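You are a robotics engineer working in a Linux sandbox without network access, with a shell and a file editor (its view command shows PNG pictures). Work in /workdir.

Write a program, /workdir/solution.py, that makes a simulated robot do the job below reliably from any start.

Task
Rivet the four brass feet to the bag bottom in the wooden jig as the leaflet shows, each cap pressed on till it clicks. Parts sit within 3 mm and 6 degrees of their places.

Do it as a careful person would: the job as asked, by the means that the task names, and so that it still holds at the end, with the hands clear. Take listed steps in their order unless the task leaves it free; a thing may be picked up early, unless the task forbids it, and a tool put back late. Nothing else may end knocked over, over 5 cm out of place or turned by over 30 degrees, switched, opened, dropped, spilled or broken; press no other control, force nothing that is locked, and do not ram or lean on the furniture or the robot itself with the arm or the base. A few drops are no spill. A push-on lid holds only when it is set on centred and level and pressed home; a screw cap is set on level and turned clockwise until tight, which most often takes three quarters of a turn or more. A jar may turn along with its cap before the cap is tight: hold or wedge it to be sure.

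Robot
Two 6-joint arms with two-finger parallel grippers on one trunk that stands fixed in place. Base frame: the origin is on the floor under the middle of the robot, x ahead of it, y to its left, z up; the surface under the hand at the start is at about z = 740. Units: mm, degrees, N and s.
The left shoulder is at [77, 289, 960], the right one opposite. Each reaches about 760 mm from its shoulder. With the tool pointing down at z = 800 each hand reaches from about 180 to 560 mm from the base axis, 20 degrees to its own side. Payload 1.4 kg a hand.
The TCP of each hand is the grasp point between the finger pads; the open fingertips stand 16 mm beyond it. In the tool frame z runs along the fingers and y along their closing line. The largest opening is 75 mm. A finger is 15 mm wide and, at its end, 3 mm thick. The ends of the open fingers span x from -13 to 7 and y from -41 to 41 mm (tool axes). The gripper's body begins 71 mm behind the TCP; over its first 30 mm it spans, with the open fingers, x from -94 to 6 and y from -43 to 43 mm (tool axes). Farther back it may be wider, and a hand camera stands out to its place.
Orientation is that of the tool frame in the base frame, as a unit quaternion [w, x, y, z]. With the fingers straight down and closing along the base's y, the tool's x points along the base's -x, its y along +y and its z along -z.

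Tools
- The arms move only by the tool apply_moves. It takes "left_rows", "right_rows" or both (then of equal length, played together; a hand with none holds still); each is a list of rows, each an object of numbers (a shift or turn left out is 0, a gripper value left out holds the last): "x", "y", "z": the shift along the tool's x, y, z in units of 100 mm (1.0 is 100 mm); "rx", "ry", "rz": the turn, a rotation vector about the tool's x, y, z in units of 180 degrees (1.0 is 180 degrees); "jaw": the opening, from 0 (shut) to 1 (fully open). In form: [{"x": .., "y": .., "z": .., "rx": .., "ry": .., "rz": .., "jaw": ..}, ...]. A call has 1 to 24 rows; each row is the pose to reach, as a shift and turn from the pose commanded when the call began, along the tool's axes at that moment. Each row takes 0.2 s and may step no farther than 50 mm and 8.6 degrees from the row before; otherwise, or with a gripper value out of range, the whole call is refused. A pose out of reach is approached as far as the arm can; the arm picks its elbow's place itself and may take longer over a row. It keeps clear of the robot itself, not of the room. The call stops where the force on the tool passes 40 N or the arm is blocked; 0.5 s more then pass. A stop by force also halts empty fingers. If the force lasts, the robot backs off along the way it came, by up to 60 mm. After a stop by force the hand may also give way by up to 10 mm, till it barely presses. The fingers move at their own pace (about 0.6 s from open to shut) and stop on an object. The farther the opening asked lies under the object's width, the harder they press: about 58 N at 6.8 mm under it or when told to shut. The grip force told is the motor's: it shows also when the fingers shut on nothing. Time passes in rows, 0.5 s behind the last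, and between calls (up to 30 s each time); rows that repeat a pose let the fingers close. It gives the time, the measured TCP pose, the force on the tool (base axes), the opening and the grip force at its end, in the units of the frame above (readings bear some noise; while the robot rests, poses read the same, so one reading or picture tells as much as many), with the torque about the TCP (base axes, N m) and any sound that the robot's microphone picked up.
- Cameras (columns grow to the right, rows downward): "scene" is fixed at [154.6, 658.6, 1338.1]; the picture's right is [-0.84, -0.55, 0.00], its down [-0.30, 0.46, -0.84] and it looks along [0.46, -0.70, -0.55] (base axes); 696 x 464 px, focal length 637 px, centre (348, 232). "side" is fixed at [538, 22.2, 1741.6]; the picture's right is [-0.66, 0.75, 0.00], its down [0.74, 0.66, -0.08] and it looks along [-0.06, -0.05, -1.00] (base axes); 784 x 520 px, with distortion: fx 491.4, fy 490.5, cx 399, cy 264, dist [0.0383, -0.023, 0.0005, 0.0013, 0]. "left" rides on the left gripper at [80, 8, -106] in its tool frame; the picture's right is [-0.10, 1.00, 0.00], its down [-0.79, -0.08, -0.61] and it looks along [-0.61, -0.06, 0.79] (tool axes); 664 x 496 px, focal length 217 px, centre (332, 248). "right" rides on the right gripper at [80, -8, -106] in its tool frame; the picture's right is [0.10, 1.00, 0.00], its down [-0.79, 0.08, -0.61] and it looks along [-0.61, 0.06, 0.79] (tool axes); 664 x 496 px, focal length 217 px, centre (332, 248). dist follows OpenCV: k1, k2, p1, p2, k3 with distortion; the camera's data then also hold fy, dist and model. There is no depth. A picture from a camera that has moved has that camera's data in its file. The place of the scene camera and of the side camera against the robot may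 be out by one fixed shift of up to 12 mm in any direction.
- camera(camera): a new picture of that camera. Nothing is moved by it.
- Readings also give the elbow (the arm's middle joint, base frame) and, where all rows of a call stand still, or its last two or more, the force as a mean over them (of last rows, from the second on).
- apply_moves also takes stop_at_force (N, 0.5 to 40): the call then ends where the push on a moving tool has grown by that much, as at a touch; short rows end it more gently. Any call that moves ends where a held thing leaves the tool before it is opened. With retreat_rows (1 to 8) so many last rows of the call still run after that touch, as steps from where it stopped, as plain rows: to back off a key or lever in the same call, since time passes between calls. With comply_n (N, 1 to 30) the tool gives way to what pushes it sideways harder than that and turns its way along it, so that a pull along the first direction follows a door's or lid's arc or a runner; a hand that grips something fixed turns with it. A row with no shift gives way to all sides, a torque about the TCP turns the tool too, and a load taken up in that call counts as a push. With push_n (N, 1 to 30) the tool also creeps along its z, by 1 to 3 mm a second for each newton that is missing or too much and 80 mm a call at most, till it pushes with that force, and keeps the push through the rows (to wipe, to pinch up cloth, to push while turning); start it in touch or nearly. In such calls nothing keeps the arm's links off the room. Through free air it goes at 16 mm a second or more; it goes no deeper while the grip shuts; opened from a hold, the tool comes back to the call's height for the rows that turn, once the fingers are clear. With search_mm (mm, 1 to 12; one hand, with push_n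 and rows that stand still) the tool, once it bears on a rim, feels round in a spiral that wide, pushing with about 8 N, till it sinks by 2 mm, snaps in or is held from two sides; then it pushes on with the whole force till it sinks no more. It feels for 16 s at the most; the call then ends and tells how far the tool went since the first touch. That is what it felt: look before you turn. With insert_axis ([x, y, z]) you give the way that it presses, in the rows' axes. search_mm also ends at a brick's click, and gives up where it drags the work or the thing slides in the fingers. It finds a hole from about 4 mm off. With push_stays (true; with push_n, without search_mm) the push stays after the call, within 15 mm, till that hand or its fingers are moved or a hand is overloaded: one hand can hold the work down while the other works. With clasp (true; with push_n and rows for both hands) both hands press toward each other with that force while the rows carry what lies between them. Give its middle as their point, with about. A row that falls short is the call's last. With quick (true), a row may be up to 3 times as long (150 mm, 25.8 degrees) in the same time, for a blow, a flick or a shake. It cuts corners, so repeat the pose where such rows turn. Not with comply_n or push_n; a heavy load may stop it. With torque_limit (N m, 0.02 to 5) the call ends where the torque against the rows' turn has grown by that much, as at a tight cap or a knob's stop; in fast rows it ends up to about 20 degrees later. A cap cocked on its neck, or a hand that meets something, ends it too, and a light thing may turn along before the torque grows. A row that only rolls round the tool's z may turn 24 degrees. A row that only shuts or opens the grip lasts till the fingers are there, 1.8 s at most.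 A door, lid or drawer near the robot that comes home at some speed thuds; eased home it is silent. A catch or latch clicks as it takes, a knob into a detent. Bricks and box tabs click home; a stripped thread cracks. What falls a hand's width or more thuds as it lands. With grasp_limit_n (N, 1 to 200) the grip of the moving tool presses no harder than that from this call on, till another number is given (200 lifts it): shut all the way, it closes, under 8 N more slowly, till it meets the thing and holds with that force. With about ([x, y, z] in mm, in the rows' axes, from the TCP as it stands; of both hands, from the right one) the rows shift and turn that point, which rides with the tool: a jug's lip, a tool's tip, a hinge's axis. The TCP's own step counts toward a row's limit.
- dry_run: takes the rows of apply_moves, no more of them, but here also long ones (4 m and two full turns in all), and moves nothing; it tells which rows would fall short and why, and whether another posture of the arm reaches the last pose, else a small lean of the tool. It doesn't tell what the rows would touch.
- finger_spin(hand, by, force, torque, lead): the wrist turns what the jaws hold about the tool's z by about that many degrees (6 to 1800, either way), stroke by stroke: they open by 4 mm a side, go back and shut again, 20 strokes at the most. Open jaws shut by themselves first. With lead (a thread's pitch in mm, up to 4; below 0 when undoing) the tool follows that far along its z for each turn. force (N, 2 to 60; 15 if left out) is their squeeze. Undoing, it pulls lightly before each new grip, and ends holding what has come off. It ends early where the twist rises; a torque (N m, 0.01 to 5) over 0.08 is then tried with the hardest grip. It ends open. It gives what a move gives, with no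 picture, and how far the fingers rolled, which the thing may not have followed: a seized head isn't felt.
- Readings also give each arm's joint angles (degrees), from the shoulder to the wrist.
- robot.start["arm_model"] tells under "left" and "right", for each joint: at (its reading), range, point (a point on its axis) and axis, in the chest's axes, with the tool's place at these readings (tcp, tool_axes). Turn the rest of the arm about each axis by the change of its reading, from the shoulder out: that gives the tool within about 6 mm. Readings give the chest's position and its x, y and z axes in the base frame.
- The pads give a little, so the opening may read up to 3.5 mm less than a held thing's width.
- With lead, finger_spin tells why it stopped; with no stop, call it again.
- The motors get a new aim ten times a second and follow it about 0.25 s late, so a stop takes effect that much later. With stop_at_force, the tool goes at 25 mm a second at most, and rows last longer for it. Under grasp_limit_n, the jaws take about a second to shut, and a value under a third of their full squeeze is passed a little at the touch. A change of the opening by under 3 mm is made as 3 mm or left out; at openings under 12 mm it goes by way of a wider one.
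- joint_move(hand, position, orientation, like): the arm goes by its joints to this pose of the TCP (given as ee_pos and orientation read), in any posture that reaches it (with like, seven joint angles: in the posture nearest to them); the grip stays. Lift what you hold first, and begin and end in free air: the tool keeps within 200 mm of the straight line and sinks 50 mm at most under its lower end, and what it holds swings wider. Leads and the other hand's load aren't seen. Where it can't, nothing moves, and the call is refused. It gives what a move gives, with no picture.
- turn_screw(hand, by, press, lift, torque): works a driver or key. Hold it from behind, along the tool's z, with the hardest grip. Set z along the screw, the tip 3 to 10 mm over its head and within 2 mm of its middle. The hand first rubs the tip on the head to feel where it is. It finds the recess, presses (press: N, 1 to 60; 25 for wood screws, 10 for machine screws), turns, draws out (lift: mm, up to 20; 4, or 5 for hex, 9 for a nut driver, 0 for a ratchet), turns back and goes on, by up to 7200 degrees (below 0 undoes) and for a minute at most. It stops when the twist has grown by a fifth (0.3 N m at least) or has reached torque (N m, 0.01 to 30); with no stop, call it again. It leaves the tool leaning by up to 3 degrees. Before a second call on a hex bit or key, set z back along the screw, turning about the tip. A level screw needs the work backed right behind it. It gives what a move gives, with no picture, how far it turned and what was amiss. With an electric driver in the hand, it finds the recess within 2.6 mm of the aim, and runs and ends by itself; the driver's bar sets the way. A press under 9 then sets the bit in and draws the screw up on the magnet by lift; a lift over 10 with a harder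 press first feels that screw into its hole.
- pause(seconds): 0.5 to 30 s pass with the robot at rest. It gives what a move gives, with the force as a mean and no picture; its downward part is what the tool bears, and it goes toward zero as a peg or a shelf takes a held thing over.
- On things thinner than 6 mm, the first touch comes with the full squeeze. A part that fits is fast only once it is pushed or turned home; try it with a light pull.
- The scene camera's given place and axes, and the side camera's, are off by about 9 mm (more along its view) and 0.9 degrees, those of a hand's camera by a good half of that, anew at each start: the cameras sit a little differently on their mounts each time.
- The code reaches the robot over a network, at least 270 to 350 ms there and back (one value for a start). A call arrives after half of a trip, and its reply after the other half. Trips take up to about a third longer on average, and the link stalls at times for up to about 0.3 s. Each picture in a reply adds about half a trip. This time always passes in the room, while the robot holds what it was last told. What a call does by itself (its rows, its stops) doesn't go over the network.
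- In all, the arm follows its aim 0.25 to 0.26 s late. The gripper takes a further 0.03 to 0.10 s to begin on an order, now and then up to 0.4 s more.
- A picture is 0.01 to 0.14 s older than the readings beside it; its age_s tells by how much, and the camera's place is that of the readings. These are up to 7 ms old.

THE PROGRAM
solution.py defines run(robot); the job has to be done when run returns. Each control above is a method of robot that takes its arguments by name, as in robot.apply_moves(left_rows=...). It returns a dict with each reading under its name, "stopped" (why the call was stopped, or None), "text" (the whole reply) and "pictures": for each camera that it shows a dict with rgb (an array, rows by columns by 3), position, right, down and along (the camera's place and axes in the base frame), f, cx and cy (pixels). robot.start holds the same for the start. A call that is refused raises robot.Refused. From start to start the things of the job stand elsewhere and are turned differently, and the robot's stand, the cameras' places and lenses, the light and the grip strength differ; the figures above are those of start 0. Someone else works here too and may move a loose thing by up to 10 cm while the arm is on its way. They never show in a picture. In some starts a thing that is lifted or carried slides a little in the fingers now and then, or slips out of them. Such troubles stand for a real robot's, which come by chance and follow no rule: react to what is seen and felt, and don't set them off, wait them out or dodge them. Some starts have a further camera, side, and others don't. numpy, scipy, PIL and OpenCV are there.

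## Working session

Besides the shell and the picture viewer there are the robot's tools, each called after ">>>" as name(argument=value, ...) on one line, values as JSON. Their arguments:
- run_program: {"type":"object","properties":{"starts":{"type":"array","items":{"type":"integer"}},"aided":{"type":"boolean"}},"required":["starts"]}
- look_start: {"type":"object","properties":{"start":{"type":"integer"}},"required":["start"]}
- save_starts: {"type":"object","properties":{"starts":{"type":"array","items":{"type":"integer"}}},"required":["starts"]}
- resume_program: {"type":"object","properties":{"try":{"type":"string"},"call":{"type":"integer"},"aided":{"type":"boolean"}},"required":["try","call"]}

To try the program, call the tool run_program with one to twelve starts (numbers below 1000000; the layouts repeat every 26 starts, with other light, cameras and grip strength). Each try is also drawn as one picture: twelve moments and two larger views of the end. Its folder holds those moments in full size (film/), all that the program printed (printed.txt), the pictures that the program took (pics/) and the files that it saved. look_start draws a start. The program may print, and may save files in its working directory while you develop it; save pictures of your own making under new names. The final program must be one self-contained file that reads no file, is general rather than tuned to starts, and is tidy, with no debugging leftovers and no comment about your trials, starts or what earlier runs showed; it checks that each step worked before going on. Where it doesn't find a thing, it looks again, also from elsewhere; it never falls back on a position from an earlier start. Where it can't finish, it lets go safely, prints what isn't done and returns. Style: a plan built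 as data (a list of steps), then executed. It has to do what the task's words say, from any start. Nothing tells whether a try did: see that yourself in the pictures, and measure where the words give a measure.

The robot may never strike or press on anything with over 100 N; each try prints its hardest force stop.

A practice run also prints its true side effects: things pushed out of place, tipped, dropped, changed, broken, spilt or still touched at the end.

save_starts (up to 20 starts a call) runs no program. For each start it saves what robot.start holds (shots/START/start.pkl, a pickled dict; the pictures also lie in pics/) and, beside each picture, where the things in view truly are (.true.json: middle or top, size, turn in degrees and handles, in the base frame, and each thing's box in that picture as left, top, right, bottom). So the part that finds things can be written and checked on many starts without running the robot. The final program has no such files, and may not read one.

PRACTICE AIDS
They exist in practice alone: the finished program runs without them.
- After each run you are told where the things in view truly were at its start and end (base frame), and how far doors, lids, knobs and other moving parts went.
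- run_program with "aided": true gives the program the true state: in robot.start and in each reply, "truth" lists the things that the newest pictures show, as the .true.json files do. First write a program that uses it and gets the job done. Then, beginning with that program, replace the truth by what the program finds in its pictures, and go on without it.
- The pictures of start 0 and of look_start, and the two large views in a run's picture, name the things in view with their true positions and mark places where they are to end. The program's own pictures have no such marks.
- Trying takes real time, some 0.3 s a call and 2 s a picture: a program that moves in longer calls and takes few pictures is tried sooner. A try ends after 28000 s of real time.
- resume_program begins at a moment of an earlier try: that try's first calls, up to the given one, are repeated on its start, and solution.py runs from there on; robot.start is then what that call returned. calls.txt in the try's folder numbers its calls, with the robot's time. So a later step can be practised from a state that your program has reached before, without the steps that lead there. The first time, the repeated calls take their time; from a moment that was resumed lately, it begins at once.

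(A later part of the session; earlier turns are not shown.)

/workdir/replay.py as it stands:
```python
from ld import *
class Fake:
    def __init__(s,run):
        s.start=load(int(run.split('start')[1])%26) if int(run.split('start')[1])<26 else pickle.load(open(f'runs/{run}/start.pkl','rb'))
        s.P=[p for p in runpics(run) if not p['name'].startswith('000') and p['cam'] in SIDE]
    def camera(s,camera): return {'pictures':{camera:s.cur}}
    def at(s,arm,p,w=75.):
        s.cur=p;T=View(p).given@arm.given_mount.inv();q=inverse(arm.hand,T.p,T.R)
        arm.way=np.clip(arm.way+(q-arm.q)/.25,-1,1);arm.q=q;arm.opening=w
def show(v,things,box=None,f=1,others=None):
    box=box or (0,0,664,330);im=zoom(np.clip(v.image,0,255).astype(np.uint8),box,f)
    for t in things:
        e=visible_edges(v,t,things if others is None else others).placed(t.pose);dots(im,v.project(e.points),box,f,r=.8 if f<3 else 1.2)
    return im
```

```bash
cd /workdir; cat src/hands.py src/job.py
```

```text
def spread_in(R, shifts, turns):
    """The covariance of a pose from its spreads along and about the axes R."""
    root = np.kron(np.eye(2), R) * np.concatenate([shifts, turns])
    return root @ root.T


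def refit(bench, views, thing, reach):
    """Sets a lying thing's pose by close views; tells whether they show it within reach of its place."""
    if not views:
        return False
    if isinstance(thing, Part):
        rough, _ = best_pose(views, thing, [thing.pose], grid(reach, 0.7))
        pose, share, count = fit_thing(views, thing, rough, bench.things, lying(2.0), (3, 2, 2))
    else:
        pose, share, count = find_flat(views, thing, thing.pose, bench.things, reach, 4.0)
    if share >= 0.55 and count >= 10:
        thing.pose = pose
    return thing.pose is pose


def look_at(bench, arm, target, distance, swing=0.0, lean=15.0):
    """A list of one view of the target, or of none where the arm has no viewpoint for it."""
    pose = viewpoint(arm, np.array(target, float), distance, bench.things, swing, lean)
    if pose is None:
        return []
    travel(arm, pose, bench.things)
    return [bench.look(arm)]


def see_load(bench, arm):
    """Measures how the held thing sits in the fingers, searching farther where it seems to have slid."""
    thing, view = arm.load, bench.look(arm)
    axes = arm.tool.R
    turns = (0.5, 1.5, 0.5) if isinstance(thing, Part) else (2.0, 2.0, 1.0)
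    spread = spread_in(axes, (2.0, 0.6, 1.0), turns)
    pose, share, _ = fit_thing([view], thing, thing.pose, bench.things, spread, (4, 3, 2, 2))
    if share < 0.65:
        pads = arm.tool(PAD_MIDDLE)
        swung = [Pose(pads).moved(turn=axes[:, 1] * angle) @ Pose(-pads) @ thing.pose for angle in (0, -3, 3, -6, 6, -10, 10, -15, 15)]
        rough, _ = best_pose([view], thing, swung, grid(9.0, 0.7, axes.T[::2]))
        slid, better, _ = fit_thing([view], thing, rough, bench.things, spread, (3, 2, 2))
        pose = slid if better > share + 0.12 else pose
    thing.pose, arm.grip = pose, arm.tool.inv() @ pose


def take(bench, thing, hold):
    """Looks, and closes on the thing; raises Lost where it is gone."""
    arm = hold.arm
    thing.pose, arm.jaw = hold.pose, thing.approach

    def tool(height):
        return thing.pose.moved(UP * height) @ hold.grip.inv()

    travel(arm, tool(30.0 + thing.height), bench.things)
    seen = refit(bench, [bench.look(arm)], thing, 12.0)
    if not seen:
        if not refit(bench, look_at(bench, arm, thing.pose.p, 200.0), thing, 12.0):
            raise Lost(thing)
        travel(arm, tool(30.0 + thing.height), bench.things)
    arm.glide(tool(14.0), 8.0)
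    if seen and not refit(bench, [bench.look(arm, False)], thing, 3.0):
        arm.glide(tool(30.0 + thing.height))
        if not refit(bench, [bench.look(arm)], thing, 3.0):
            raise Lost(thing)
        arm.glide(tool(14.0), 8.0)
    arm.settle(tool(0.0), 1.3, 4)
    arm.set_jaw(0.0, grasp_limit_n=thing.squeeze)
    arm.load, arm.grip = thing, arm.tool.inv() @ thing.pose
    arm.grip.p[1] = hold.grip.p[1]
    arm.check_load()
    see_load(bench, arm)


def lift(bench, arm):
    arm.glide(arm.tool.moved(UP * 22.0), 8.0)
    see_load(bench, arm)


def let_go(arm):
    """Opens the fingers and lifts them clear."""
    opening, arm.load = arm.load.release, None
    arm.set_jaw(opening)
    arm.lift_off(30.0)


def press_home(arm):
    """Presses down harder and harder till a click is heard or the push is as hard as it may be, then eases off."""
    start, clicks, depth = arm.tool.p[2], arm.clicks, 0.0
    while arm.clicks == clicks and depth < 75.0 and arm.force[2] < 30.0:
        arm.nudge(-4.0, -8.0, -12.0, -12.0)
        depth += 12.0
        if arm.reply["stopped"]:
            return
    ease = depth - (start - arm.tool.p[2])
    arm.nudge(ease / 3, 2 * ease / 3, ease)


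def put(bench, arm, seat, entry=0.0):
    """Sets the held thing down at a seat that it enters over the last entry millimetres, and keeps hold of it."""
    thing = arm.load
    others = [other for other in bench.things if other is not thing]
    drop = 3 if isinstance(thing, Part) else 9
    seat = best_turn(arm, thing, seat, arm.grip, thing.release, others, drop, 1.0)[1]
    if seat is None:
        raise Trouble(f"the {thing.name} can't be brought to its place as it is held")

    def tool(height):
        return seat.moved(UP * height) @ arm.grip.inv()

    def entered():
        see_load(bench, arm)
        return not entry or (thing.pose.p - seat.p)[2] < max(0.65 * entry, lowest + 2.0)

    travel(arm, tool(entry + 20.0), bench.things)
    see_load(bench, arm)
    for attempt in range(4):
        arm.glide(tool(entry + 7.0), 5.0)
        see_load(bench, arm)
        arm.settle(tool(entry + 3.0), 0.9, 4)
        lowest = next((h for h in range(drop) if room(tool(h), thing.release, others) > -1.0), drop)
        arm.glide(tool(lowest - 2.0), 3.0, True)
        if entered():
            return seat
        if attempt:
            arm.feel_for_hole(4.0)
            if entered():
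                return seat
            arm.lift_off(12.0)
    raise Trouble(f"the {thing.name} does not go into its place")


def slide(bench, slides, way, hold):
    """Takes the rest by a rail and slides it along a way, with the plates that lie on it."""
    arm, rest = hold.arm, bench.rest
    take(bench, rest, hold)
    places = [rest.pose.inv() @ plate.pose for plate in slides.load]
    try:
        line = [arm.calibration.joints(pose.moved(UP * 0.5) @ arm.grip.inv()) for pose in way[1:]]
        if not arm.follow([q for q in line if q is not None], 8.0, True):
            arm.settle(way[-1].moved(UP * 0.5) @ arm.grip.inv(), 2.5, 2, True)
        let_go(arm)
    finally:
        rest.pose = flat_pose(*rest.pose.p[:2], REST_Z, rest.pose.yaw)
        for plate, place in zip(slides.load, places):
            plate.pose = rest.pose @ place
    views = look_at(bench, arm, rest.pose.p, 220.0, 0.0, 25.0)
    for thing in [rest] + slides.load:
        refit(bench, views, thing, 12.0)


def sits_at(thing, seat):
    """Whether a thing's pose is that of its seat, however it is turned there."""
    points = HOLES if isinstance(thing, Plate) else np.array([[0.0, 0.0, 0.0], [0.0, 0.0, thing.height]])
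    misfit = np.abs(thing.pose(points)[:, None] - seat(points)).max(axis=2).min(axis=1)
    return misfit.max() < 2.3


def inspect(bench, arm, thing):
    """Measures from two sides how a thing that was just set down lies; raises Lost where it isn't seen."""
    views = [view for swing in (30.0, -30.0) for view in look_at(bench, arm, thing.pose.p, 180.0, swing)]
    rough, _ = best_pose(views, thing, [thing.pose.moved(UP * rise) for rise in np.arange(0.0, thing.entry + 1.0, 1.5)], grid(5.0, 1.0))
    spread = (2.0, 2.0, 2.0, 3.0, 3.0, 1e-3 if isinstance(thing, Part) else 2.0)
    thing.pose, share, _ = max((fit_thing(views, thing, pose, bench.things, spread, (3, 2, 2)) for pose in (thing.pose, rough)), key=lambda fit: fit[1])
    if share < 0.45:
        raise Lost(thing)
class Job:
    """The steps of the job.  Each raises Trouble unless it has seen that it worked, and may be begun again."""

    def __init__(self, robot):
        self.arms = [Arm(robot, hand) for hand in SIDE]
        self.bench = Bench()
        self.seated, self.missed_at = [], None

    def turn_to(self, arm):
        """Gets the other arm out of this one's way."""
        for other in self.arms:
            if other is not arm:
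                park(other, self.bench.things)

    def tour(self, arm, stops):
        """Views from this arm; each stop is a target, a distance, a swing and a lean."""
        self.turn_to(arm)
        return [view for stop in stops for view in look_at(self.bench, arm, *stop)]

    def look_round(self, point):
        """Views of a point and what lies round it."""
        arm = min(self.arms, key=lambda arm: np.linalg.norm(point - arm_base(arm.hand)) + 0.1 * np.linalg.norm(point - arm.tool.p))
        return self.tour(arm, [((*point[:2], REST_Z), *stop) for stop in ((290, 0, 10), (210, 45, 15), (210, -45, 15), (220, 0, 35))])

    def look_all_over(self):
        return [view for arm in self.arms for view in self.tour(
            arm, [((x, y * SIDE[arm.hand], TABLE_Z), 260, 0, lean) for x, lean in ((330, 0), (490, 10), (660, 30)) for y in (50, 210, 370)])]

    def find_jig(self):
        bench = self.bench
        for arm in self.arms:
            for y, distance, swing in ((30, 340, 0), (-40, 300, 30), (60, 380, -30)):
                near = np.array([480.0, y * SIDE[arm.hand], REST_Z])
                for view in self.tour(arm, [(near, distance, swing, 15)]):
                    bench.find_jig(view, near)
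                    if bench.jig:
                        return bench.anchor(arm, view)
        raise Trouble("the jig is not to be seen")

    def survey(self):
        """Calibrates each arm on the jig and finds everything else."""
        bench, views, jig = self.bench, [], self.bench.jig.pose.p
        for arm in self.arms:
            side = SIDE[arm.hand]
            own = self.tour(arm, [(jig, 330, 0, 15), (jig, 270, 45, 5), (jig, 270, -45, 25), ((620, 260 * side, TABLE_Z), 300, 0, 25),
                                  ((340, 260 * side, TABLE_Z), 300, 0, 0), ((330, 0, TABLE_Z), 260, 0, 0),
                                  (jig + (130, 0, 0), 230, 0, 30), (jig, 190, 20, 20)])
            bench.calibrate(arm, own)
            views += own
        for _ in range(2):
            bench.find_plates(views)
            if bench.rest:
                bench.find_scenery(views)
                bench.find_parts(views)
            if len(bench.feet + bench.caps) == 2 * len(HOLES):
                return
            views += self.look_all_over()
        if not bench.rest:
            raise Trouble("the red panel and the stiffener are not to be seen")

    def loose(self, kind):
        """The parts of a kind that have yet to be seated; looks for those that are missing."""
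        parts = self.bench.feet if kind is Foot else self.bench.caps
        views = []
        if len(parts) < len(HOLES) and self.missed_at is not None:
            views += self.look_round(self.missed_at)
            self.bench.find_parts(views)
        if len(parts) < len(HOLES):
            self.bench.find_parts(views + self.look_all_over())
        if all(part in self.seated for part in parts):
            raise Trouble(f"a {kind.name} is missing")
        return [part for part in parts if part not in self.seated]

    def seat_of(self, kind, hole=None):
        return self.bench.jig.pose @ Pose(UP * kind.seat_height + (0.0 if hole is None else HOLES[hole]))

    def carry(self, thing, hold, seat, entry=0.0):
        """Takes a thing to a seat, or back again where it doesn't go in."""
        bench, arm = self.bench, hold.arm
        if not arm:
            raise Trouble(f"neither hand can take the {thing.name}")
        self.turn_to(arm)
        take(bench, thing, hold)
        origin = thing.pose
        lift(bench, arm)
        try:
            seat = put(bench, arm, seat, entry)
        except Trouble as trouble:
            if not isinstance(trouble, Lost):
                put(bench, arm, origin)
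                let_go(arm)
            raise
        if isinstance(thing, Cap) and entry:
            press_home(arm)
        let_go(arm)
        thing.pose = seat

    def stage(self, part, seat):
        """Sets a part down at a free place from which it goes easily to its seat."""
        bench = self.bench
        hold = best_hold(self.arms, part, None, bench.things)
        others = [thing for thing in bench.things if thing is not part]
        spots = [flat_pose(x, y, TABLE_Z) for x in range(320, 581, 20) for y in range(-320, 321, 20) if hold.arm]
        spots = [spot for spot in spots if min(thing.distance(spot.p + 6.0 * UP) for thing in others) > 40.0 and bench.in_work_area(spot.p)]
        spots.sort(key=lambda spot: np.linalg.norm(spot.p - seat.p + (70.0, 0.0, 0.0)) + 0.3 * np.linalg.norm(spot.p - part.pose.p))
        for spot in spots:
            if best_turn(hold.arm, part, spot, hold.grip, part.release, others)[0] < 3.0:
                if best_hold(self.arms, type(part)(spot), seat, others, 3.5).arm:
                    return self.carry(part, hold, spot)
        raise Trouble(f"the {part.name} can't be brought nearer")

    def fetch(self, parts, seat):
        """Takes the handiest of these parts to a seat; gives the part and the arm."""
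        def handiest(goal, most):
            return min(((part, best_hold(self.arms, part, goal, self.bench.things, most)) for part in parts), key=lambda option: option[1].cost)

        part, hold = handiest(seat, 4.5)
        if not hold.arm:
            part = handiest(None, math.inf)[0]
            self.stage(part, seat)
            hold = best_hold(self.arms, part, seat, self.bench.things)
        self.carry(part, hold, seat, part.entry)
        return part, hold.arm

    def confirm(self, arm, thing, seat):
        inspect(self.bench, arm, thing)
        if not sits_at(thing, seat):
            raise Trouble(f"the {thing.name} does not sit right")

    def seat_foot(self, hole):
        seat, feet = self.seat_of(Foot, hole), self.loose(Foot)
        foot = next((foot for foot in feet if sits_at(foot, seat)), None)
        if not foot:
            foot, arm = self.fetch([foot for foot in feet if np.linalg.norm(foot.pose.p - seat.p) < 20.0] or feet, seat)
            self.confirm(arm, foot, seat)
        self.seated.append(foot)

    def rivet(self, hole):
        bench, seat, caps = self.bench, self.seat_of(Cap, hole), self.loose(Cap)
        clicks = sum(arm.clicks for arm in self.arms)
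        cap = next((cap for cap in caps if np.linalg.norm((cap.pose.p - seat.p)[:2]) < 3.0 and cap.tilt < 20.0), None)
        if cap:
            hold = best_hold(self.arms, cap, None, bench.things)
            arm = hold.arm
            self.turn_to(arm)
            take(bench, cap, hold)
            press_home(arm)
            let_go(arm)
        else:
            cap, arm = self.fetch(caps, seat)
        self.confirm(arm, cap, seat)
        if sum(arm.clicks for arm in self.arms) == clicks:
            raise Trouble("the cap did not click")
        self.seated.append(cap)

    def bring_nearer(self, plate, seat):
        """Slides the rest, or perches the plate on the posts, so that a hand can take it by its middle."""
        bench = self.bench
        perch = bench.jig.pose @ PERCH
        relay = best_hold(self.arms, plate, perch, bench.things)
        if bench.rest.carries(plate):
            slides = Slides(bench.rest, bench.things)
            found = slides.best_for(self.arms, plate, seat, min(relay.cost - 1.0, 14.0))
            if found:
                self.turn_to(found[1].arm)
                return slide(bench, slides, *found)
        caps = [cap for cap in bench.caps if cap.pose.p[0] > bench.jig.pose.p[0] and bench.rest.distance(cap.pose.p) < 220.0]
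        if caps and not relay.arm:
            return self.stage(min(caps, key=lambda cap: bench.rest.distance(cap.pose.p)), self.seat_of(Cap))
        self.carry(plate, relay, perch)

    def lay_plate(self, name):
        plate = getattr(self.bench, name)
        seat = self.seat_of(plate)
        for _ in range(0 if sits_at(plate, seat) else 5):
            hold = best_hold(self.arms, plate, seat, self.bench.things, 6.0)
            if hold.arm:
                self.carry(plate, hold, seat, plate.entry)
                self.confirm(hold.arm, plate, seat)
                break
            self.bring_nearer(plate, seat)
        if not sits_at(plate, seat):
            raise Trouble(f"the {plate.name} is out of reach")
        self.seated.append(plate)

    def return_rest(self):
        bench, rest = self.bench, self.bench.rest

        def astray():
            return np.linalg.norm(rest.home.offset_to(rest.pose)[[0, 1, 5]] * (1.0, 1.0, 1.7)) > 25.0

        if astray():
            slides = Slides(rest, bench.things)
            way = slides.way(slides.cell(rest.home, np.isfinite(slides.lengths)))
            hold = slides.best_drag(self.arms, way)
            if hold.arm and len(way) > 1:
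                self.turn_to(hold.arm)
                slide(bench, slides, way, hold)
        if astray():
            raise Trouble("the rest is not back in its place")

    def withdraw(self):
        for arm in self.arms:
            park(arm, self.bench.things)

    def recover(self, trouble):
        """Frees the hands, and looks for what was lost."""
        bench = self.bench
        lost = [trouble.thing] if isinstance(trouble, Lost) else []
        for arm in self.arms:
            if arm.load:
                if arm.load not in lost:
                    lost.append(arm.load)
                    arm.nudge(*np.arange(-5.0, -90.0, -5.0), stop_at_force=6.0)
                let_go(arm)
            elif arm.tool.p[2] < TABLE_Z + 70.0:
                arm.lift_off(30.0)
        for thing in lost:
            self.missed_at = thing.pose.p
            if isinstance(thing, Part):
                (bench.feet if isinstance(thing, Foot) else bench.caps).remove(thing)
            elif not bench.find_again(self.look_round(self.missed_at), thing):
                bench.find_again(best_views(self.look_all_over(), self.missed_at, [], 4), thing)


Step = namedtuple("Step", "goal action arguments")
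PLAN = [
    Step("find the jig", Job.find_jig, ()),
    Step("find the parts", Job.survey, ()),
    *(Step(f"stand foot {hole + 1} in its pocket", Job.seat_foot, (hole,)) for hole in range(len(HOLES))),
    Step("lay the red panel on the feet", Job.lay_plate, ("panel",)),
    Step("lay the stiffener on the panel", Job.lay_plate, ("stiffener",)),
    Step("put the panel rest back", Job.return_rest, ()),
    *(Step(f"press cap {hole + 1} on till it clicks", Job.rivet, (hole,)) for hole in range(len(HOLES))),
    Step("take the hands clear", Job.withdraw, ()),
]
TRIES = 6


def attempt(job, step, troubles):
    """Tries a step, recovering after each trouble; tells whether it got done."""
    for _ in range(TRIES):
        try:
            step.action(job, *step.arguments)
            return True
        except troubles as trouble:
            print(f"{step.goal}: {trouble}")
            try:
                job.recover(trouble)
            except troubles as further:
                print(f"recovering: {further}")
    return False


def run(robot):
    job, troubles = Job(robot), (Trouble, robot.Refused)
    for number, step in enumerate(PLAN):
        if not attempt(job, step, troubles):
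            attempt(job, PLAN[-1], troubles)
            print("Not done:", "; ".join(step.goal for step in PLAN[number:-1]))
            return
    print("All four feet are riveted.")
```

```bash
cd /workdir; cat src/devlog.py; cat mo.py rv.py ed.py ld.py; wc runs/020_start*/log.txt; cat runs/020_start7/log.txt | cut -c1-220 | head -120
```

```text
import pickle, traceback, time as _time
np.set_printoptions(precision=2, suppress=True, linewidth=220)
_LOG = open('log.txt', 'w')
_S = dict(n=0, depth=0, view=None, bench=None, pic=0, job=None)
def LOG(*a):
    print(' ' * _S['depth'] + ' '.join(str(x) for x in a), file=_LOG, flush=True)
def TRUTH():
    t = _S.get('truth')
    t = t.get('things', t) if isinstance(t, dict) else t or []
    LOG('TRUTH', [(x['name'][-9:], x['centre'], x.get('yaw'), x.get('tilt')) for x in t if any(w in x['name'] for w in ('foot', 'cap', 'bottom', 'rest'))])
def _overlay():
    v, b = _S['view'], _S['bench']
    if v is None: return
    _S['view'] = None
    im = cv2.resize(np.clip(v.image[:380], 0, 255).astype(np.uint8), None, fx=2, fy=2, interpolation=cv2.INTER_CUBIC)
    for t in b.things:
        if hasattr(t, 'edges'):
            for p in v.project(visible_edges(v, t, b.things).placed(t.pose).points):
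                cv2.circle(im, (int((p[0] * 2 + .5) * 16), int((p[1] * 2 + .5) * 16)), 11, (0, 255, 0), -1, cv2.LINE_AA, 4)
    cv2.imwrite('o_%03d.jpg' % _S['n'], im[..., ::-1], [1, 88])
    _VIEWS.append(dict(truth=_S.get('truth'), n=_S['n'], pic=_S['pic'], p=v.pose.p, R=v.pose.R, hidden=np.packbits(v.hidden), things=[(type(t).__name__, t.pose.p.copy(), t.pose.R.copy()) for t in b.things]))
_VIEWS = []
class _Proxy:
    def __init__(s, r): s.r = r; s.start = r.start; s.Refused = r.Refused
    def __getattr__(s, name):
        def call(**k):
            _overlay(); _S['n'] += 1
            rep = getattr(s.r, name)(**k)
            if name == 'camera':
                _S['pic'] += 1
                _S['truth'] = rep.get('truth')
            else:
                h = 'left' if 'left_rows' in k else k.get('hand', 'right')
                o = {a: b for a, b in k.items() if not a.endswith('rows') and a not in ('hand', 'like', 'orientation')}
                extra = [x for x in rep['text'].split('\n') if not x.startswith(('left_', 'right_', 't:', 'chest', 'truth', 'left joints', 'right joints'))]
                _S['last'] = '#%d t%.0f F%s w%.1f g%.0f' % (_S['n'], rep['t'], np.array(rep[h + '_ft_force']).round(), rep[h + '_grip_width'], rep[h + '_grip_force'])
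                if o or rep['stopped'] or extra: LOG('CALL', _S['last'], {a: (np.round(b, 2).tolist()) for a, b in o.items()}, extra, rep[h + '_ee_pos'])
            return rep
        return call
def _wrap(owner, name, before=None, after=None):
    ns = owner if isinstance(owner, dict) else None
    f = ns[name] if ns else getattr(owner, name)
    def g(*a, **k):
        if before: LOG(before(*a, **k))
        _S['depth'] += 1 if before else 0
        try: r = f(*a, **k)
        except Trouble as e:
            LOG('!!', name, repr(e)); raise
        finally: _S['depth'] -= 1 if before else 0
        if after:
            t = after(r, *a, **k)
            if t: LOG(t)
        return r
    if ns: ns[name] = g
    else: setattr(owner, name, g)
def _tl(T): return 'lean%.0f roll%.0f yaw%.0f' % (math.degrees(math.asin(-T.R[2, 0])), math.degrees(math.asin(T.R[2, 1])), (T.yaw + 360) % 360 - 180)
def _look(r, b, arm, *a, **k):
    _S['view'], _S['bench'] = r, b
    return 'look #%d %s' % (_S['n'], 'anchored' if getattr(r, 'anchored', 0) else '')
_G = globals()
_wrap(Bench, 'look', None, _look)
_wrap(Bench, 'fit_camera', None, lambda r, b, v, *a: '  cam %s share %.2f n%d' % (r[0], r[2], r[3]))
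_wrap(Arm, 'glide', None, lambda r, arm, goal, *a, **k: 'glide %s to %s err %s' % (_S['last'], goal.p.round(1), goal.offset_to(arm.tool)))
_wrap(Arm, 'nudge', None, lambda r, arm, *a, **k: 'nudge %s %.0f -> %s' % (_S['last'], a[-1], arm.tool.p))
_wrap(Arm, 'lift_off', None, lambda r, arm, *a, **k: 'liftoff lag %s droop %s' % (arm.lag, arm.droop))
_wrap(_G, 'fit_thing', None, lambda r, views, thing, base, *a, **k: '  fit %s %s d%s share %.2f n%d' % (thing.name, r[0].p.round(1), thing.pose.offset_to(r[0]), r[1], r[2]) if len(views) <= 2 else None)
_wrap(_G, 'take', lambda b, thing, h: 'TAKE %s %s at %s cost %.1f %s grip %s q %s' % (h.arm.hand, thing.name, thing.pose.p.round(), h.cost, _tl(h.pose @ h.grip.inv()), h.grip.p.round(1), h.arm.joints(h.pose @ h.grip.inv()).round()))
_wrap(_G, 'put', lambda b, arm, seat, *a: 'PUT %s at %s' % (arm.load.name, seat.p.round(1)))
_wrap(_G, 'slide', lambda b, s, way, h: 'SLIDE to %s' % b.rest.home.offset_to(way[-1]).round())
_wrap(_G, 'see_load', None, lambda r, b, arm, *a: '  load at %s tilt %.1f grip %s' % (arm.load.pose.p.round(1), arm.load.tilt, arm.grip.p))
_wrap(Job, 'confirm', lambda j, arm, t, seat: 'confirm', lambda r, j, arm, t, seat: 'CONFIRMED %s %s tilt %.1f' % (t.name, t.pose.p - seat.p, t.tilt))
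_wrap(Job, 'recover', lambda j, t: 'RECOVER #%d %r' % (_S['n'], t), lambda *a: TRUTH())
_wrap(Job, 'loose', None, lambda r, j, k: 'loose %s' % [(p.pose.p.round().tolist(), round(p.tilt)) for p in r])
_wrap(_G, 'attempt', lambda j, s, *a: '== %s #%d' % (s.goal, _S['n']))
_run = run

def run(robot):
    pickle.dump(robot.start, open('start.pkl', 'wb'))
    t0 = _time.process_time()
    try: _run(_Proxy(robot))
    except Exception:
        LOG(traceback.format_exc()); print(traceback.format_exc()[-300:])
    TRUTH(); _overlay(); pickle.dump(_VIEWS, open('views.pkl', 'wb'))
    print('calls', _S['n'], 'cpu %.0f' % (_time.process_time() - t0))
import sys,cv2,numpy as np
from common import mont,lab
# usage: mo.py run ncol scale box(x0,y0,x1,y1 in 2x px | all) n1 n2 ...
run,nc,sc,box=sys.argv[1],int(sys.argv[2]),float(sys.argv[3]),sys.argv[4]
ims=[]
for n in sys.argv[5:]:
    r=run
    if ':' in n: r,n=n.split(':');r=run.split('_')[0]+'_start'+r
    im=cv2.imread(f'/workdir/runs/{r}/o_{int(n):03d}.jpg')
    if box!='all': b=list(map(int,box.split(',')));im=im[b[1]:b[3],b[0]:b[2]]
    ims.append(lab(cv2.resize(im,None,fx=sc,fy=sc,interpolation=cv2.INTER_AREA if sc<1 else cv2.INTER_CUBIC),n))
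cv2.imwrite('/workdir/v/m.png',mont(ims,nc))
from replay import *
def runviews(run,ns=None):
    """n -> (view, things) of a logged run"""
    V=pickle.load(open(f'runs/{run}/views.pkl','rb'));out={}
    import glob
    files=sorted(f for f in glob.glob(f'runs/{run}/pics/*.png') if not os.path.basename(f).startswith('000'))
    for d in V:
        if ns is not None and d['n'] not in ns: continue
        f=files[d['pic']-1];p=json.load(open(f[:-4]+'.json'));p['rgb']=cv2.imread(f)[...,::-1]
        v=View(p,Pose(d['p'],d['R']));v.hidden=np.unpackbits(d['hidden'])[:v.hidden.size].reshape(v.hidden.shape);v.balance();v.truth=d.get('truth');v.n=d['n']
        b=Bench()
        for n,pp,R in d['things']:
            if n=='Thing': continue
            t=globals()[n](Pose(pp,R))
            if n=='Foot': b.feet.append(t)
            elif n=='Cap': b.caps.append(t)
            else: setattr(b,n.lower(),t)
        out[d['n']]=(v,b)
    return out
def sub(f,a,b):
    f='/workdir/src/'+f+'.py';s=open(f).read(); assert a in s,(f,a); open(f,'w').write(s.replace(a,b,1))
def between(f,a,b,new):
    f='/workdir/src/'+f+'.py';s=open(f).read(); i=s.index(a); j=s.index(b,i) if b else len(s); open(f,'w').write(s[:i]+new+s[j:])
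from dev import *
def srcs(names): return '\n\n'.join(open(f'/workdir/src/{n}.py').read() for n in names if os.path.exists(f'/workdir/src/{n}.py'))
MODS=['kin','vis','things','gripper','arm','bench','reach','holds','hands','job']
for _n in MODS:
    if os.path.exists(f'/workdir/src/{_n}.py'): exec(compile(open(f'/workdir/src/{_n}.py').read(),f'/workdir/src/{_n}.py','exec'))
  1035  11351  64460 runs/020_start12/log.txt
   417   5518  31434 runs/020_start3/log.txt
   531   7041  40318 runs/020_start7/log.txt
  1983  23910 136212 total
== find the jig #0
 look #3 
   fit jig [485.5 -45.2 756. ] d[  5.52 -75.19   0.     0.    -0.    -1.04] share 0.58 n326
   cam [  1.53 -16.84  -3.93   2.65   0.03   0.98] share 0.82 n323
   fit jig [494.5 103.2 756. ] d[  9.   148.42  -0.    -0.     0.    -4.56] share 0.22 n393
   cam [ 7.41 -2.92 -5.95  1.18  0.07 -2.53] share 0.28 n391
   fit jig [485.5 -45.2 756. ] d[  -9.   -148.42    0.      0.     -0.      4.56] share 0.58 n326
   cam [  1.53 -16.84  -3.93   2.65   0.03   0.98] share 0.82 n323
   cam [47.9  -2.14 -7.79 -0.52  7.68 -0.51] share 0.95 n221
== find the parts #3
   cam [-0.54 -3.2   7.14  0.89  0.05  0.24] share 0.95 n319
 look #5 anchored
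   cam [ 5.45 -4.37  5.42  0.57  0.38  0.38] share 0.96 n404
 look #7 anchored
   cam [-1.01 -0.69 -0.39  0.11  0.16  0.04] share 0.94 n290
 look #9 anchored
   cam [-0.94 -1.09  0.43  0.09 -0.    0.03] share 1.00 n176
 look #11 anchored
   cam [-0.56 -1.22  1.7   0.07 -0.4  -0.01] share 0.88 n389
 look #13 anchored
   cam [-0.23 -1.38  0.95 -0.07 -0.15 -0.21] share 0.95 n372
 look #15 anchored
   cam [-0.51  0.65  0.12  0.06  0.01  0.04] share 0.92 n167
 look #17 anchored
   cam [-0.48 -0.48  0.78  0.05 -0.07  0.06] share 0.95 n379
 look #19 anchored
   cam [ 1.23  0.44 -0.82 -0.13  0.24 -0.29] share 0.95 n319
   cam [ 1.65 -0.69  0.8   0.13  0.21  0.21] share 0.97 n404
   cam [-0.15  0.6  -1.44 -0.11  0.03 -0.03] share 0.94 n290
   cam [ 0.09 -1.25  0.6   0.19 -0.1   0.02] share 1.00 n176
   cam [-0.37 -1.14  0.28  0.09  0.04  0.07] share 0.89 n388
   cam [ 0.28  0.05  0.68 -0.01  0.08 -0.19] share 0.95 n371
   cam [-0.71  1.12  0.09 -0.03 -0.11  0.1 ] share 0.95 n168
   cam [-0.09 -1.36  0.7   0.29  0.07  0.16] share 0.96 n379
   cam [ 1.27  0.59 -0.88 -0.13  0.25 -0.29] share 0.95 n319
   cam [ 1.73 -0.61  0.72  0.12  0.22  0.21] share 0.98 n404
   cam [ 0.09  0.81 -1.61 -0.16  0.04 -0.09] share 0.93 n290
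   cam [ 0.25 -0.98  0.44  0.18 -0.1   0.01] share 1.00 n176
   cam [-0.5  -0.55  0.4   0.04  0.06  0.07] share 0.88 n388
   cam [ 0.28  0.12  0.67 -0.03  0.1  -0.18] share 0.95 n371
   cam [-0.67  1.15 -0.03 -0.07 -0.09  0.08] share 0.95 n168
   cam [ 0.11 -1.08  0.59  0.22  0.11  0.15] share 0.96 n379
   cam [ 30.04 -21.08  -5.15   0.18   1.89  -3.1 ] share 0.99 n288
 look #22 anchored
   cam [-3.13  1.64 -0.56 -0.36 -0.86 -0.17] share 0.99 n401
 look #24 anchored
   cam [ 0.41 -1.68 -0.45 -0.13  0.57  0.18] share 0.89 n248
 look #26 anchored
   cam [-1.24 -0.17 -0.76 -0.23 -0.12 -0.18] share 1.00 n173
 look #28 anchored
   cam [ 0.76 -1.05  0.67 -0.04 -0.12  0.05] share 0.99 n298
 look #30 anchored
   cam [-0.74  1.26  0.35 -0.15 -0.21  0.1 ] share 0.99 n314
 look #32 anchored
   cam [ 0.31 -0.62  0.24 -0.09 -0.1  -0.06] share 0.97 n152
 look #34 anchored
   cam [-1.52  0.24 -0.34 -0.04 -0.08 -0.02] share 1.00 n407
 look #36 anchored
   cam [ 1.53 -0.55 -0.41  0.23  0.19  0.08] share 0.99 n289
   cam [ 0.74  0.07  0.18 -0.05  0.04 -0.12] share 0.99 n401
   cam [ 1.18 -0.37 -0.75  0.11  0.11  0.22] share 0.90 n248
   cam [-0.05  0.09 -0.   -0.   -0.1   0.01] share 1.00 n174
   cam [ 0.14 -0.98  0.82 -0.   -0.07  0.03] share 0.98 n299
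   cam [ 0.53  2.22  0.88 -0.26  0.05 -0.11] share 0.99 n315
   cam [ 0.26 -0.61  1.1  -0.1  -0.08 -0.14] share 0.99 n152
   cam [-0.4   0.62  0.06 -0.12 -0.02 -0.08] share 1.00 n407
   cam [ 1.6  -0.54 -0.48  0.25  0.2   0.09] share 0.99 n289
   cam [ 0.87  0.05  0.21 -0.05  0.07 -0.11] share 0.99 n401
   cam [ 1.24 -0.44 -0.86  0.14  0.13  0.21] share 0.89 n248
   cam [ 0.03  0.14 -0.12  0.01 -0.09  0.01] share 1.00 n174
   cam [ 0.16 -0.91  0.79 -0.01 -0.06  0.02] share 0.98 n299
   cam [ 0.72  2.15  0.9  -0.25  0.07 -0.12] share 0.99 n315
   cam [ 0.35 -0.61  1.08 -0.09 -0.06 -0.13] share 0.99 n152
   cam [-0.27  0.54  0.08 -0.1   0.02 -0.07] share 1.00 n407
   fit foot [836.  151.2 740. ] d[ 8.05 11.16  0.   -0.    0.    0.  ] share 0.20 n59
   fit cap [835.9 149.1 740. ] d[ 7.87  9.06 -0.   -0.   -0.   -0.  ] share 0.53 n57
== stand foot 1 in its pocket #36
 loose [([599.0, 117.0, 740.0], 0), ([530.0, 238.0, 740.0], 0), ([338.0, 42.0, 740.0], 0), ([392.0, -53.0, 740.0], 0)]
 TAKE right foot at [392. -53. 740.] cost 1.7 lean5 roll-0 yaw45 grip [ 2.8  0.  34.4] q [42. 47. 86. 42. 89. -6.]
    cam [ 0.27 -0.36  0.17 -0.08  0.02 -0.06] share 1.00 n325
  look #38 anchored
    fit foot [392.5 -52.7 740. ] d[ 0.62  0.13 -0.    0.    0.    0.  ] share 0.90 n40
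  glide #39 t87 F[-1.  0.  0.] w26.6 g0 to [392.3 -52.9 788.5] err [ 1.   -0.32  0.35 -0.32  0.07 -0.19]
  look #40 
    fit foot [392.9 -53.1 740. ] d[ 0.43 -0.36 -0.   -0.   -0.    0.  ] share 0.93 n42
  glide #41 t89 F[-0.  0.  1.] w26.6 g0 to [392.8 -53.2 774.5] err [-0.19 -0.05  0.59  0.24  0.18  0.4 ]
  CALL #42 t90 F[-1. -0.  0.] w5.0 g18 {'grasp_limit_n': 30.0} [] [366.5, -25.8, 776.0]
    cam [-0.64  0.64 -0.07 -0.07 -0.07  0.03] share 0.96 n220
  look #43 anchored
    fit foot [392.  -52.4 740.4] d[-0.03 -0.28 -0.1   0.03 -0.   -0.  ] share 0.68 n34
    load at [392.  -52.4 740.4] tilt 0.2 grip [ 3.43 -0.17 35.41]
 glide #44 t93 F[0. 1. 0.] w4.6 g33 to [392.2 -52.  798. ] err [ 0.36 -0.52 -0.86 -0.17  0.13  0.06]
   cam [ 0.06  0.4   0.09 -0.1   0.06  0.  ] share 1.00 n235
 look #45 anchored
   fit foot [391.7 -52.6 761.6] d[ 0.1  -0.01 -0.06  0.05 -0.04 -0.  ] share 0.79 n34
   load at [391.7 -52.6 761.6] tilt 0.5 grip [ 3.37 -0.25 35.47]
 PUT foot at [ 500.2 -120.5  750.2]
    cam [-0.11 -0.91 -0.12  0.02  0.1  -0.03] share 0.97 n207
  look #47 anchored
    fit foot [ 499.4 -119.9  775.3] d[ 0.8   0.26  0.14 -0.01  0.02 -0.  ] share 0.59 n34
    fit foot [ 500.6 -119.4  771.2] d[ 2.03  0.71 -3.99 -2.47  9.67 -0.02] share 0.66 n35
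    load at [ 499.4 -119.9  775.3] tilt 0.4 grip [ 2.52 -0.2  35.4 ]
  glide #48 t98 F[-0. -0.  0.] w4.6 g34 to [ 499.5 -120.6  798.5] err [-1.05  0.61  0.19  0.16  0.08 -0.06]
    cam [-0.09  0.12 -0.12  0.06  0.04  0.07] share 0.98 n272
  look #49 anchored
    fit foot [ 499.3 -119.   763.5] d[ 0.2   0.05  0.03 -0.01 -0.   -0.  ] share 0.47 n34
    fit foot [ 498.5 -119.4  756.4] d[-0.55 -0.27 -7.06  2.48 -9.71 -0.06] share 0.65 n31
    load at [ 498.5 -119.4  756.4] tilt 10.0 grip [ 3.74 -0.37 42.38]
  !! glide Trouble('the right arm does not reach')
  !! put Trouble('the right arm does not reach')
 PUT foot at [392.  -52.4 740.4]
    cam [ 0.1   0.69  0.04  0.06 -0.1   0.07] share 1.00 n203
  look #51 anchored
    fit foot [394.6 -50.3 758.9] d[ 0.58  0.36  0.02 -0.06  0.09  0.  ] share 0.45 n31
    fit foot [395.1 -49.8 763.3] d[ 1.09  0.86  4.44 -7.64 12.94  0.03] share 0.80 n35
    load at [395.1 -49.8 763.3] tilt 15.1 grip [ 2.75 -0.17 37.83]
  glide #52 t105 F[0. 0. 0.] w4.6 g34 to [388.7 -54.2 785.1] err [-1.56 -0.82 -0.85 -0.07  0.33  0.15]
    cam [-0.16 -0.24 -0.05 -0.03 -0.07 -0.03] share 1.00 n172
  look #53 anchored
    fit foot [389.6 -53.3 746.9] d[-0.09  0.07  0.    0.03 -0.08 -0.  ] share 0.63 n35
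```

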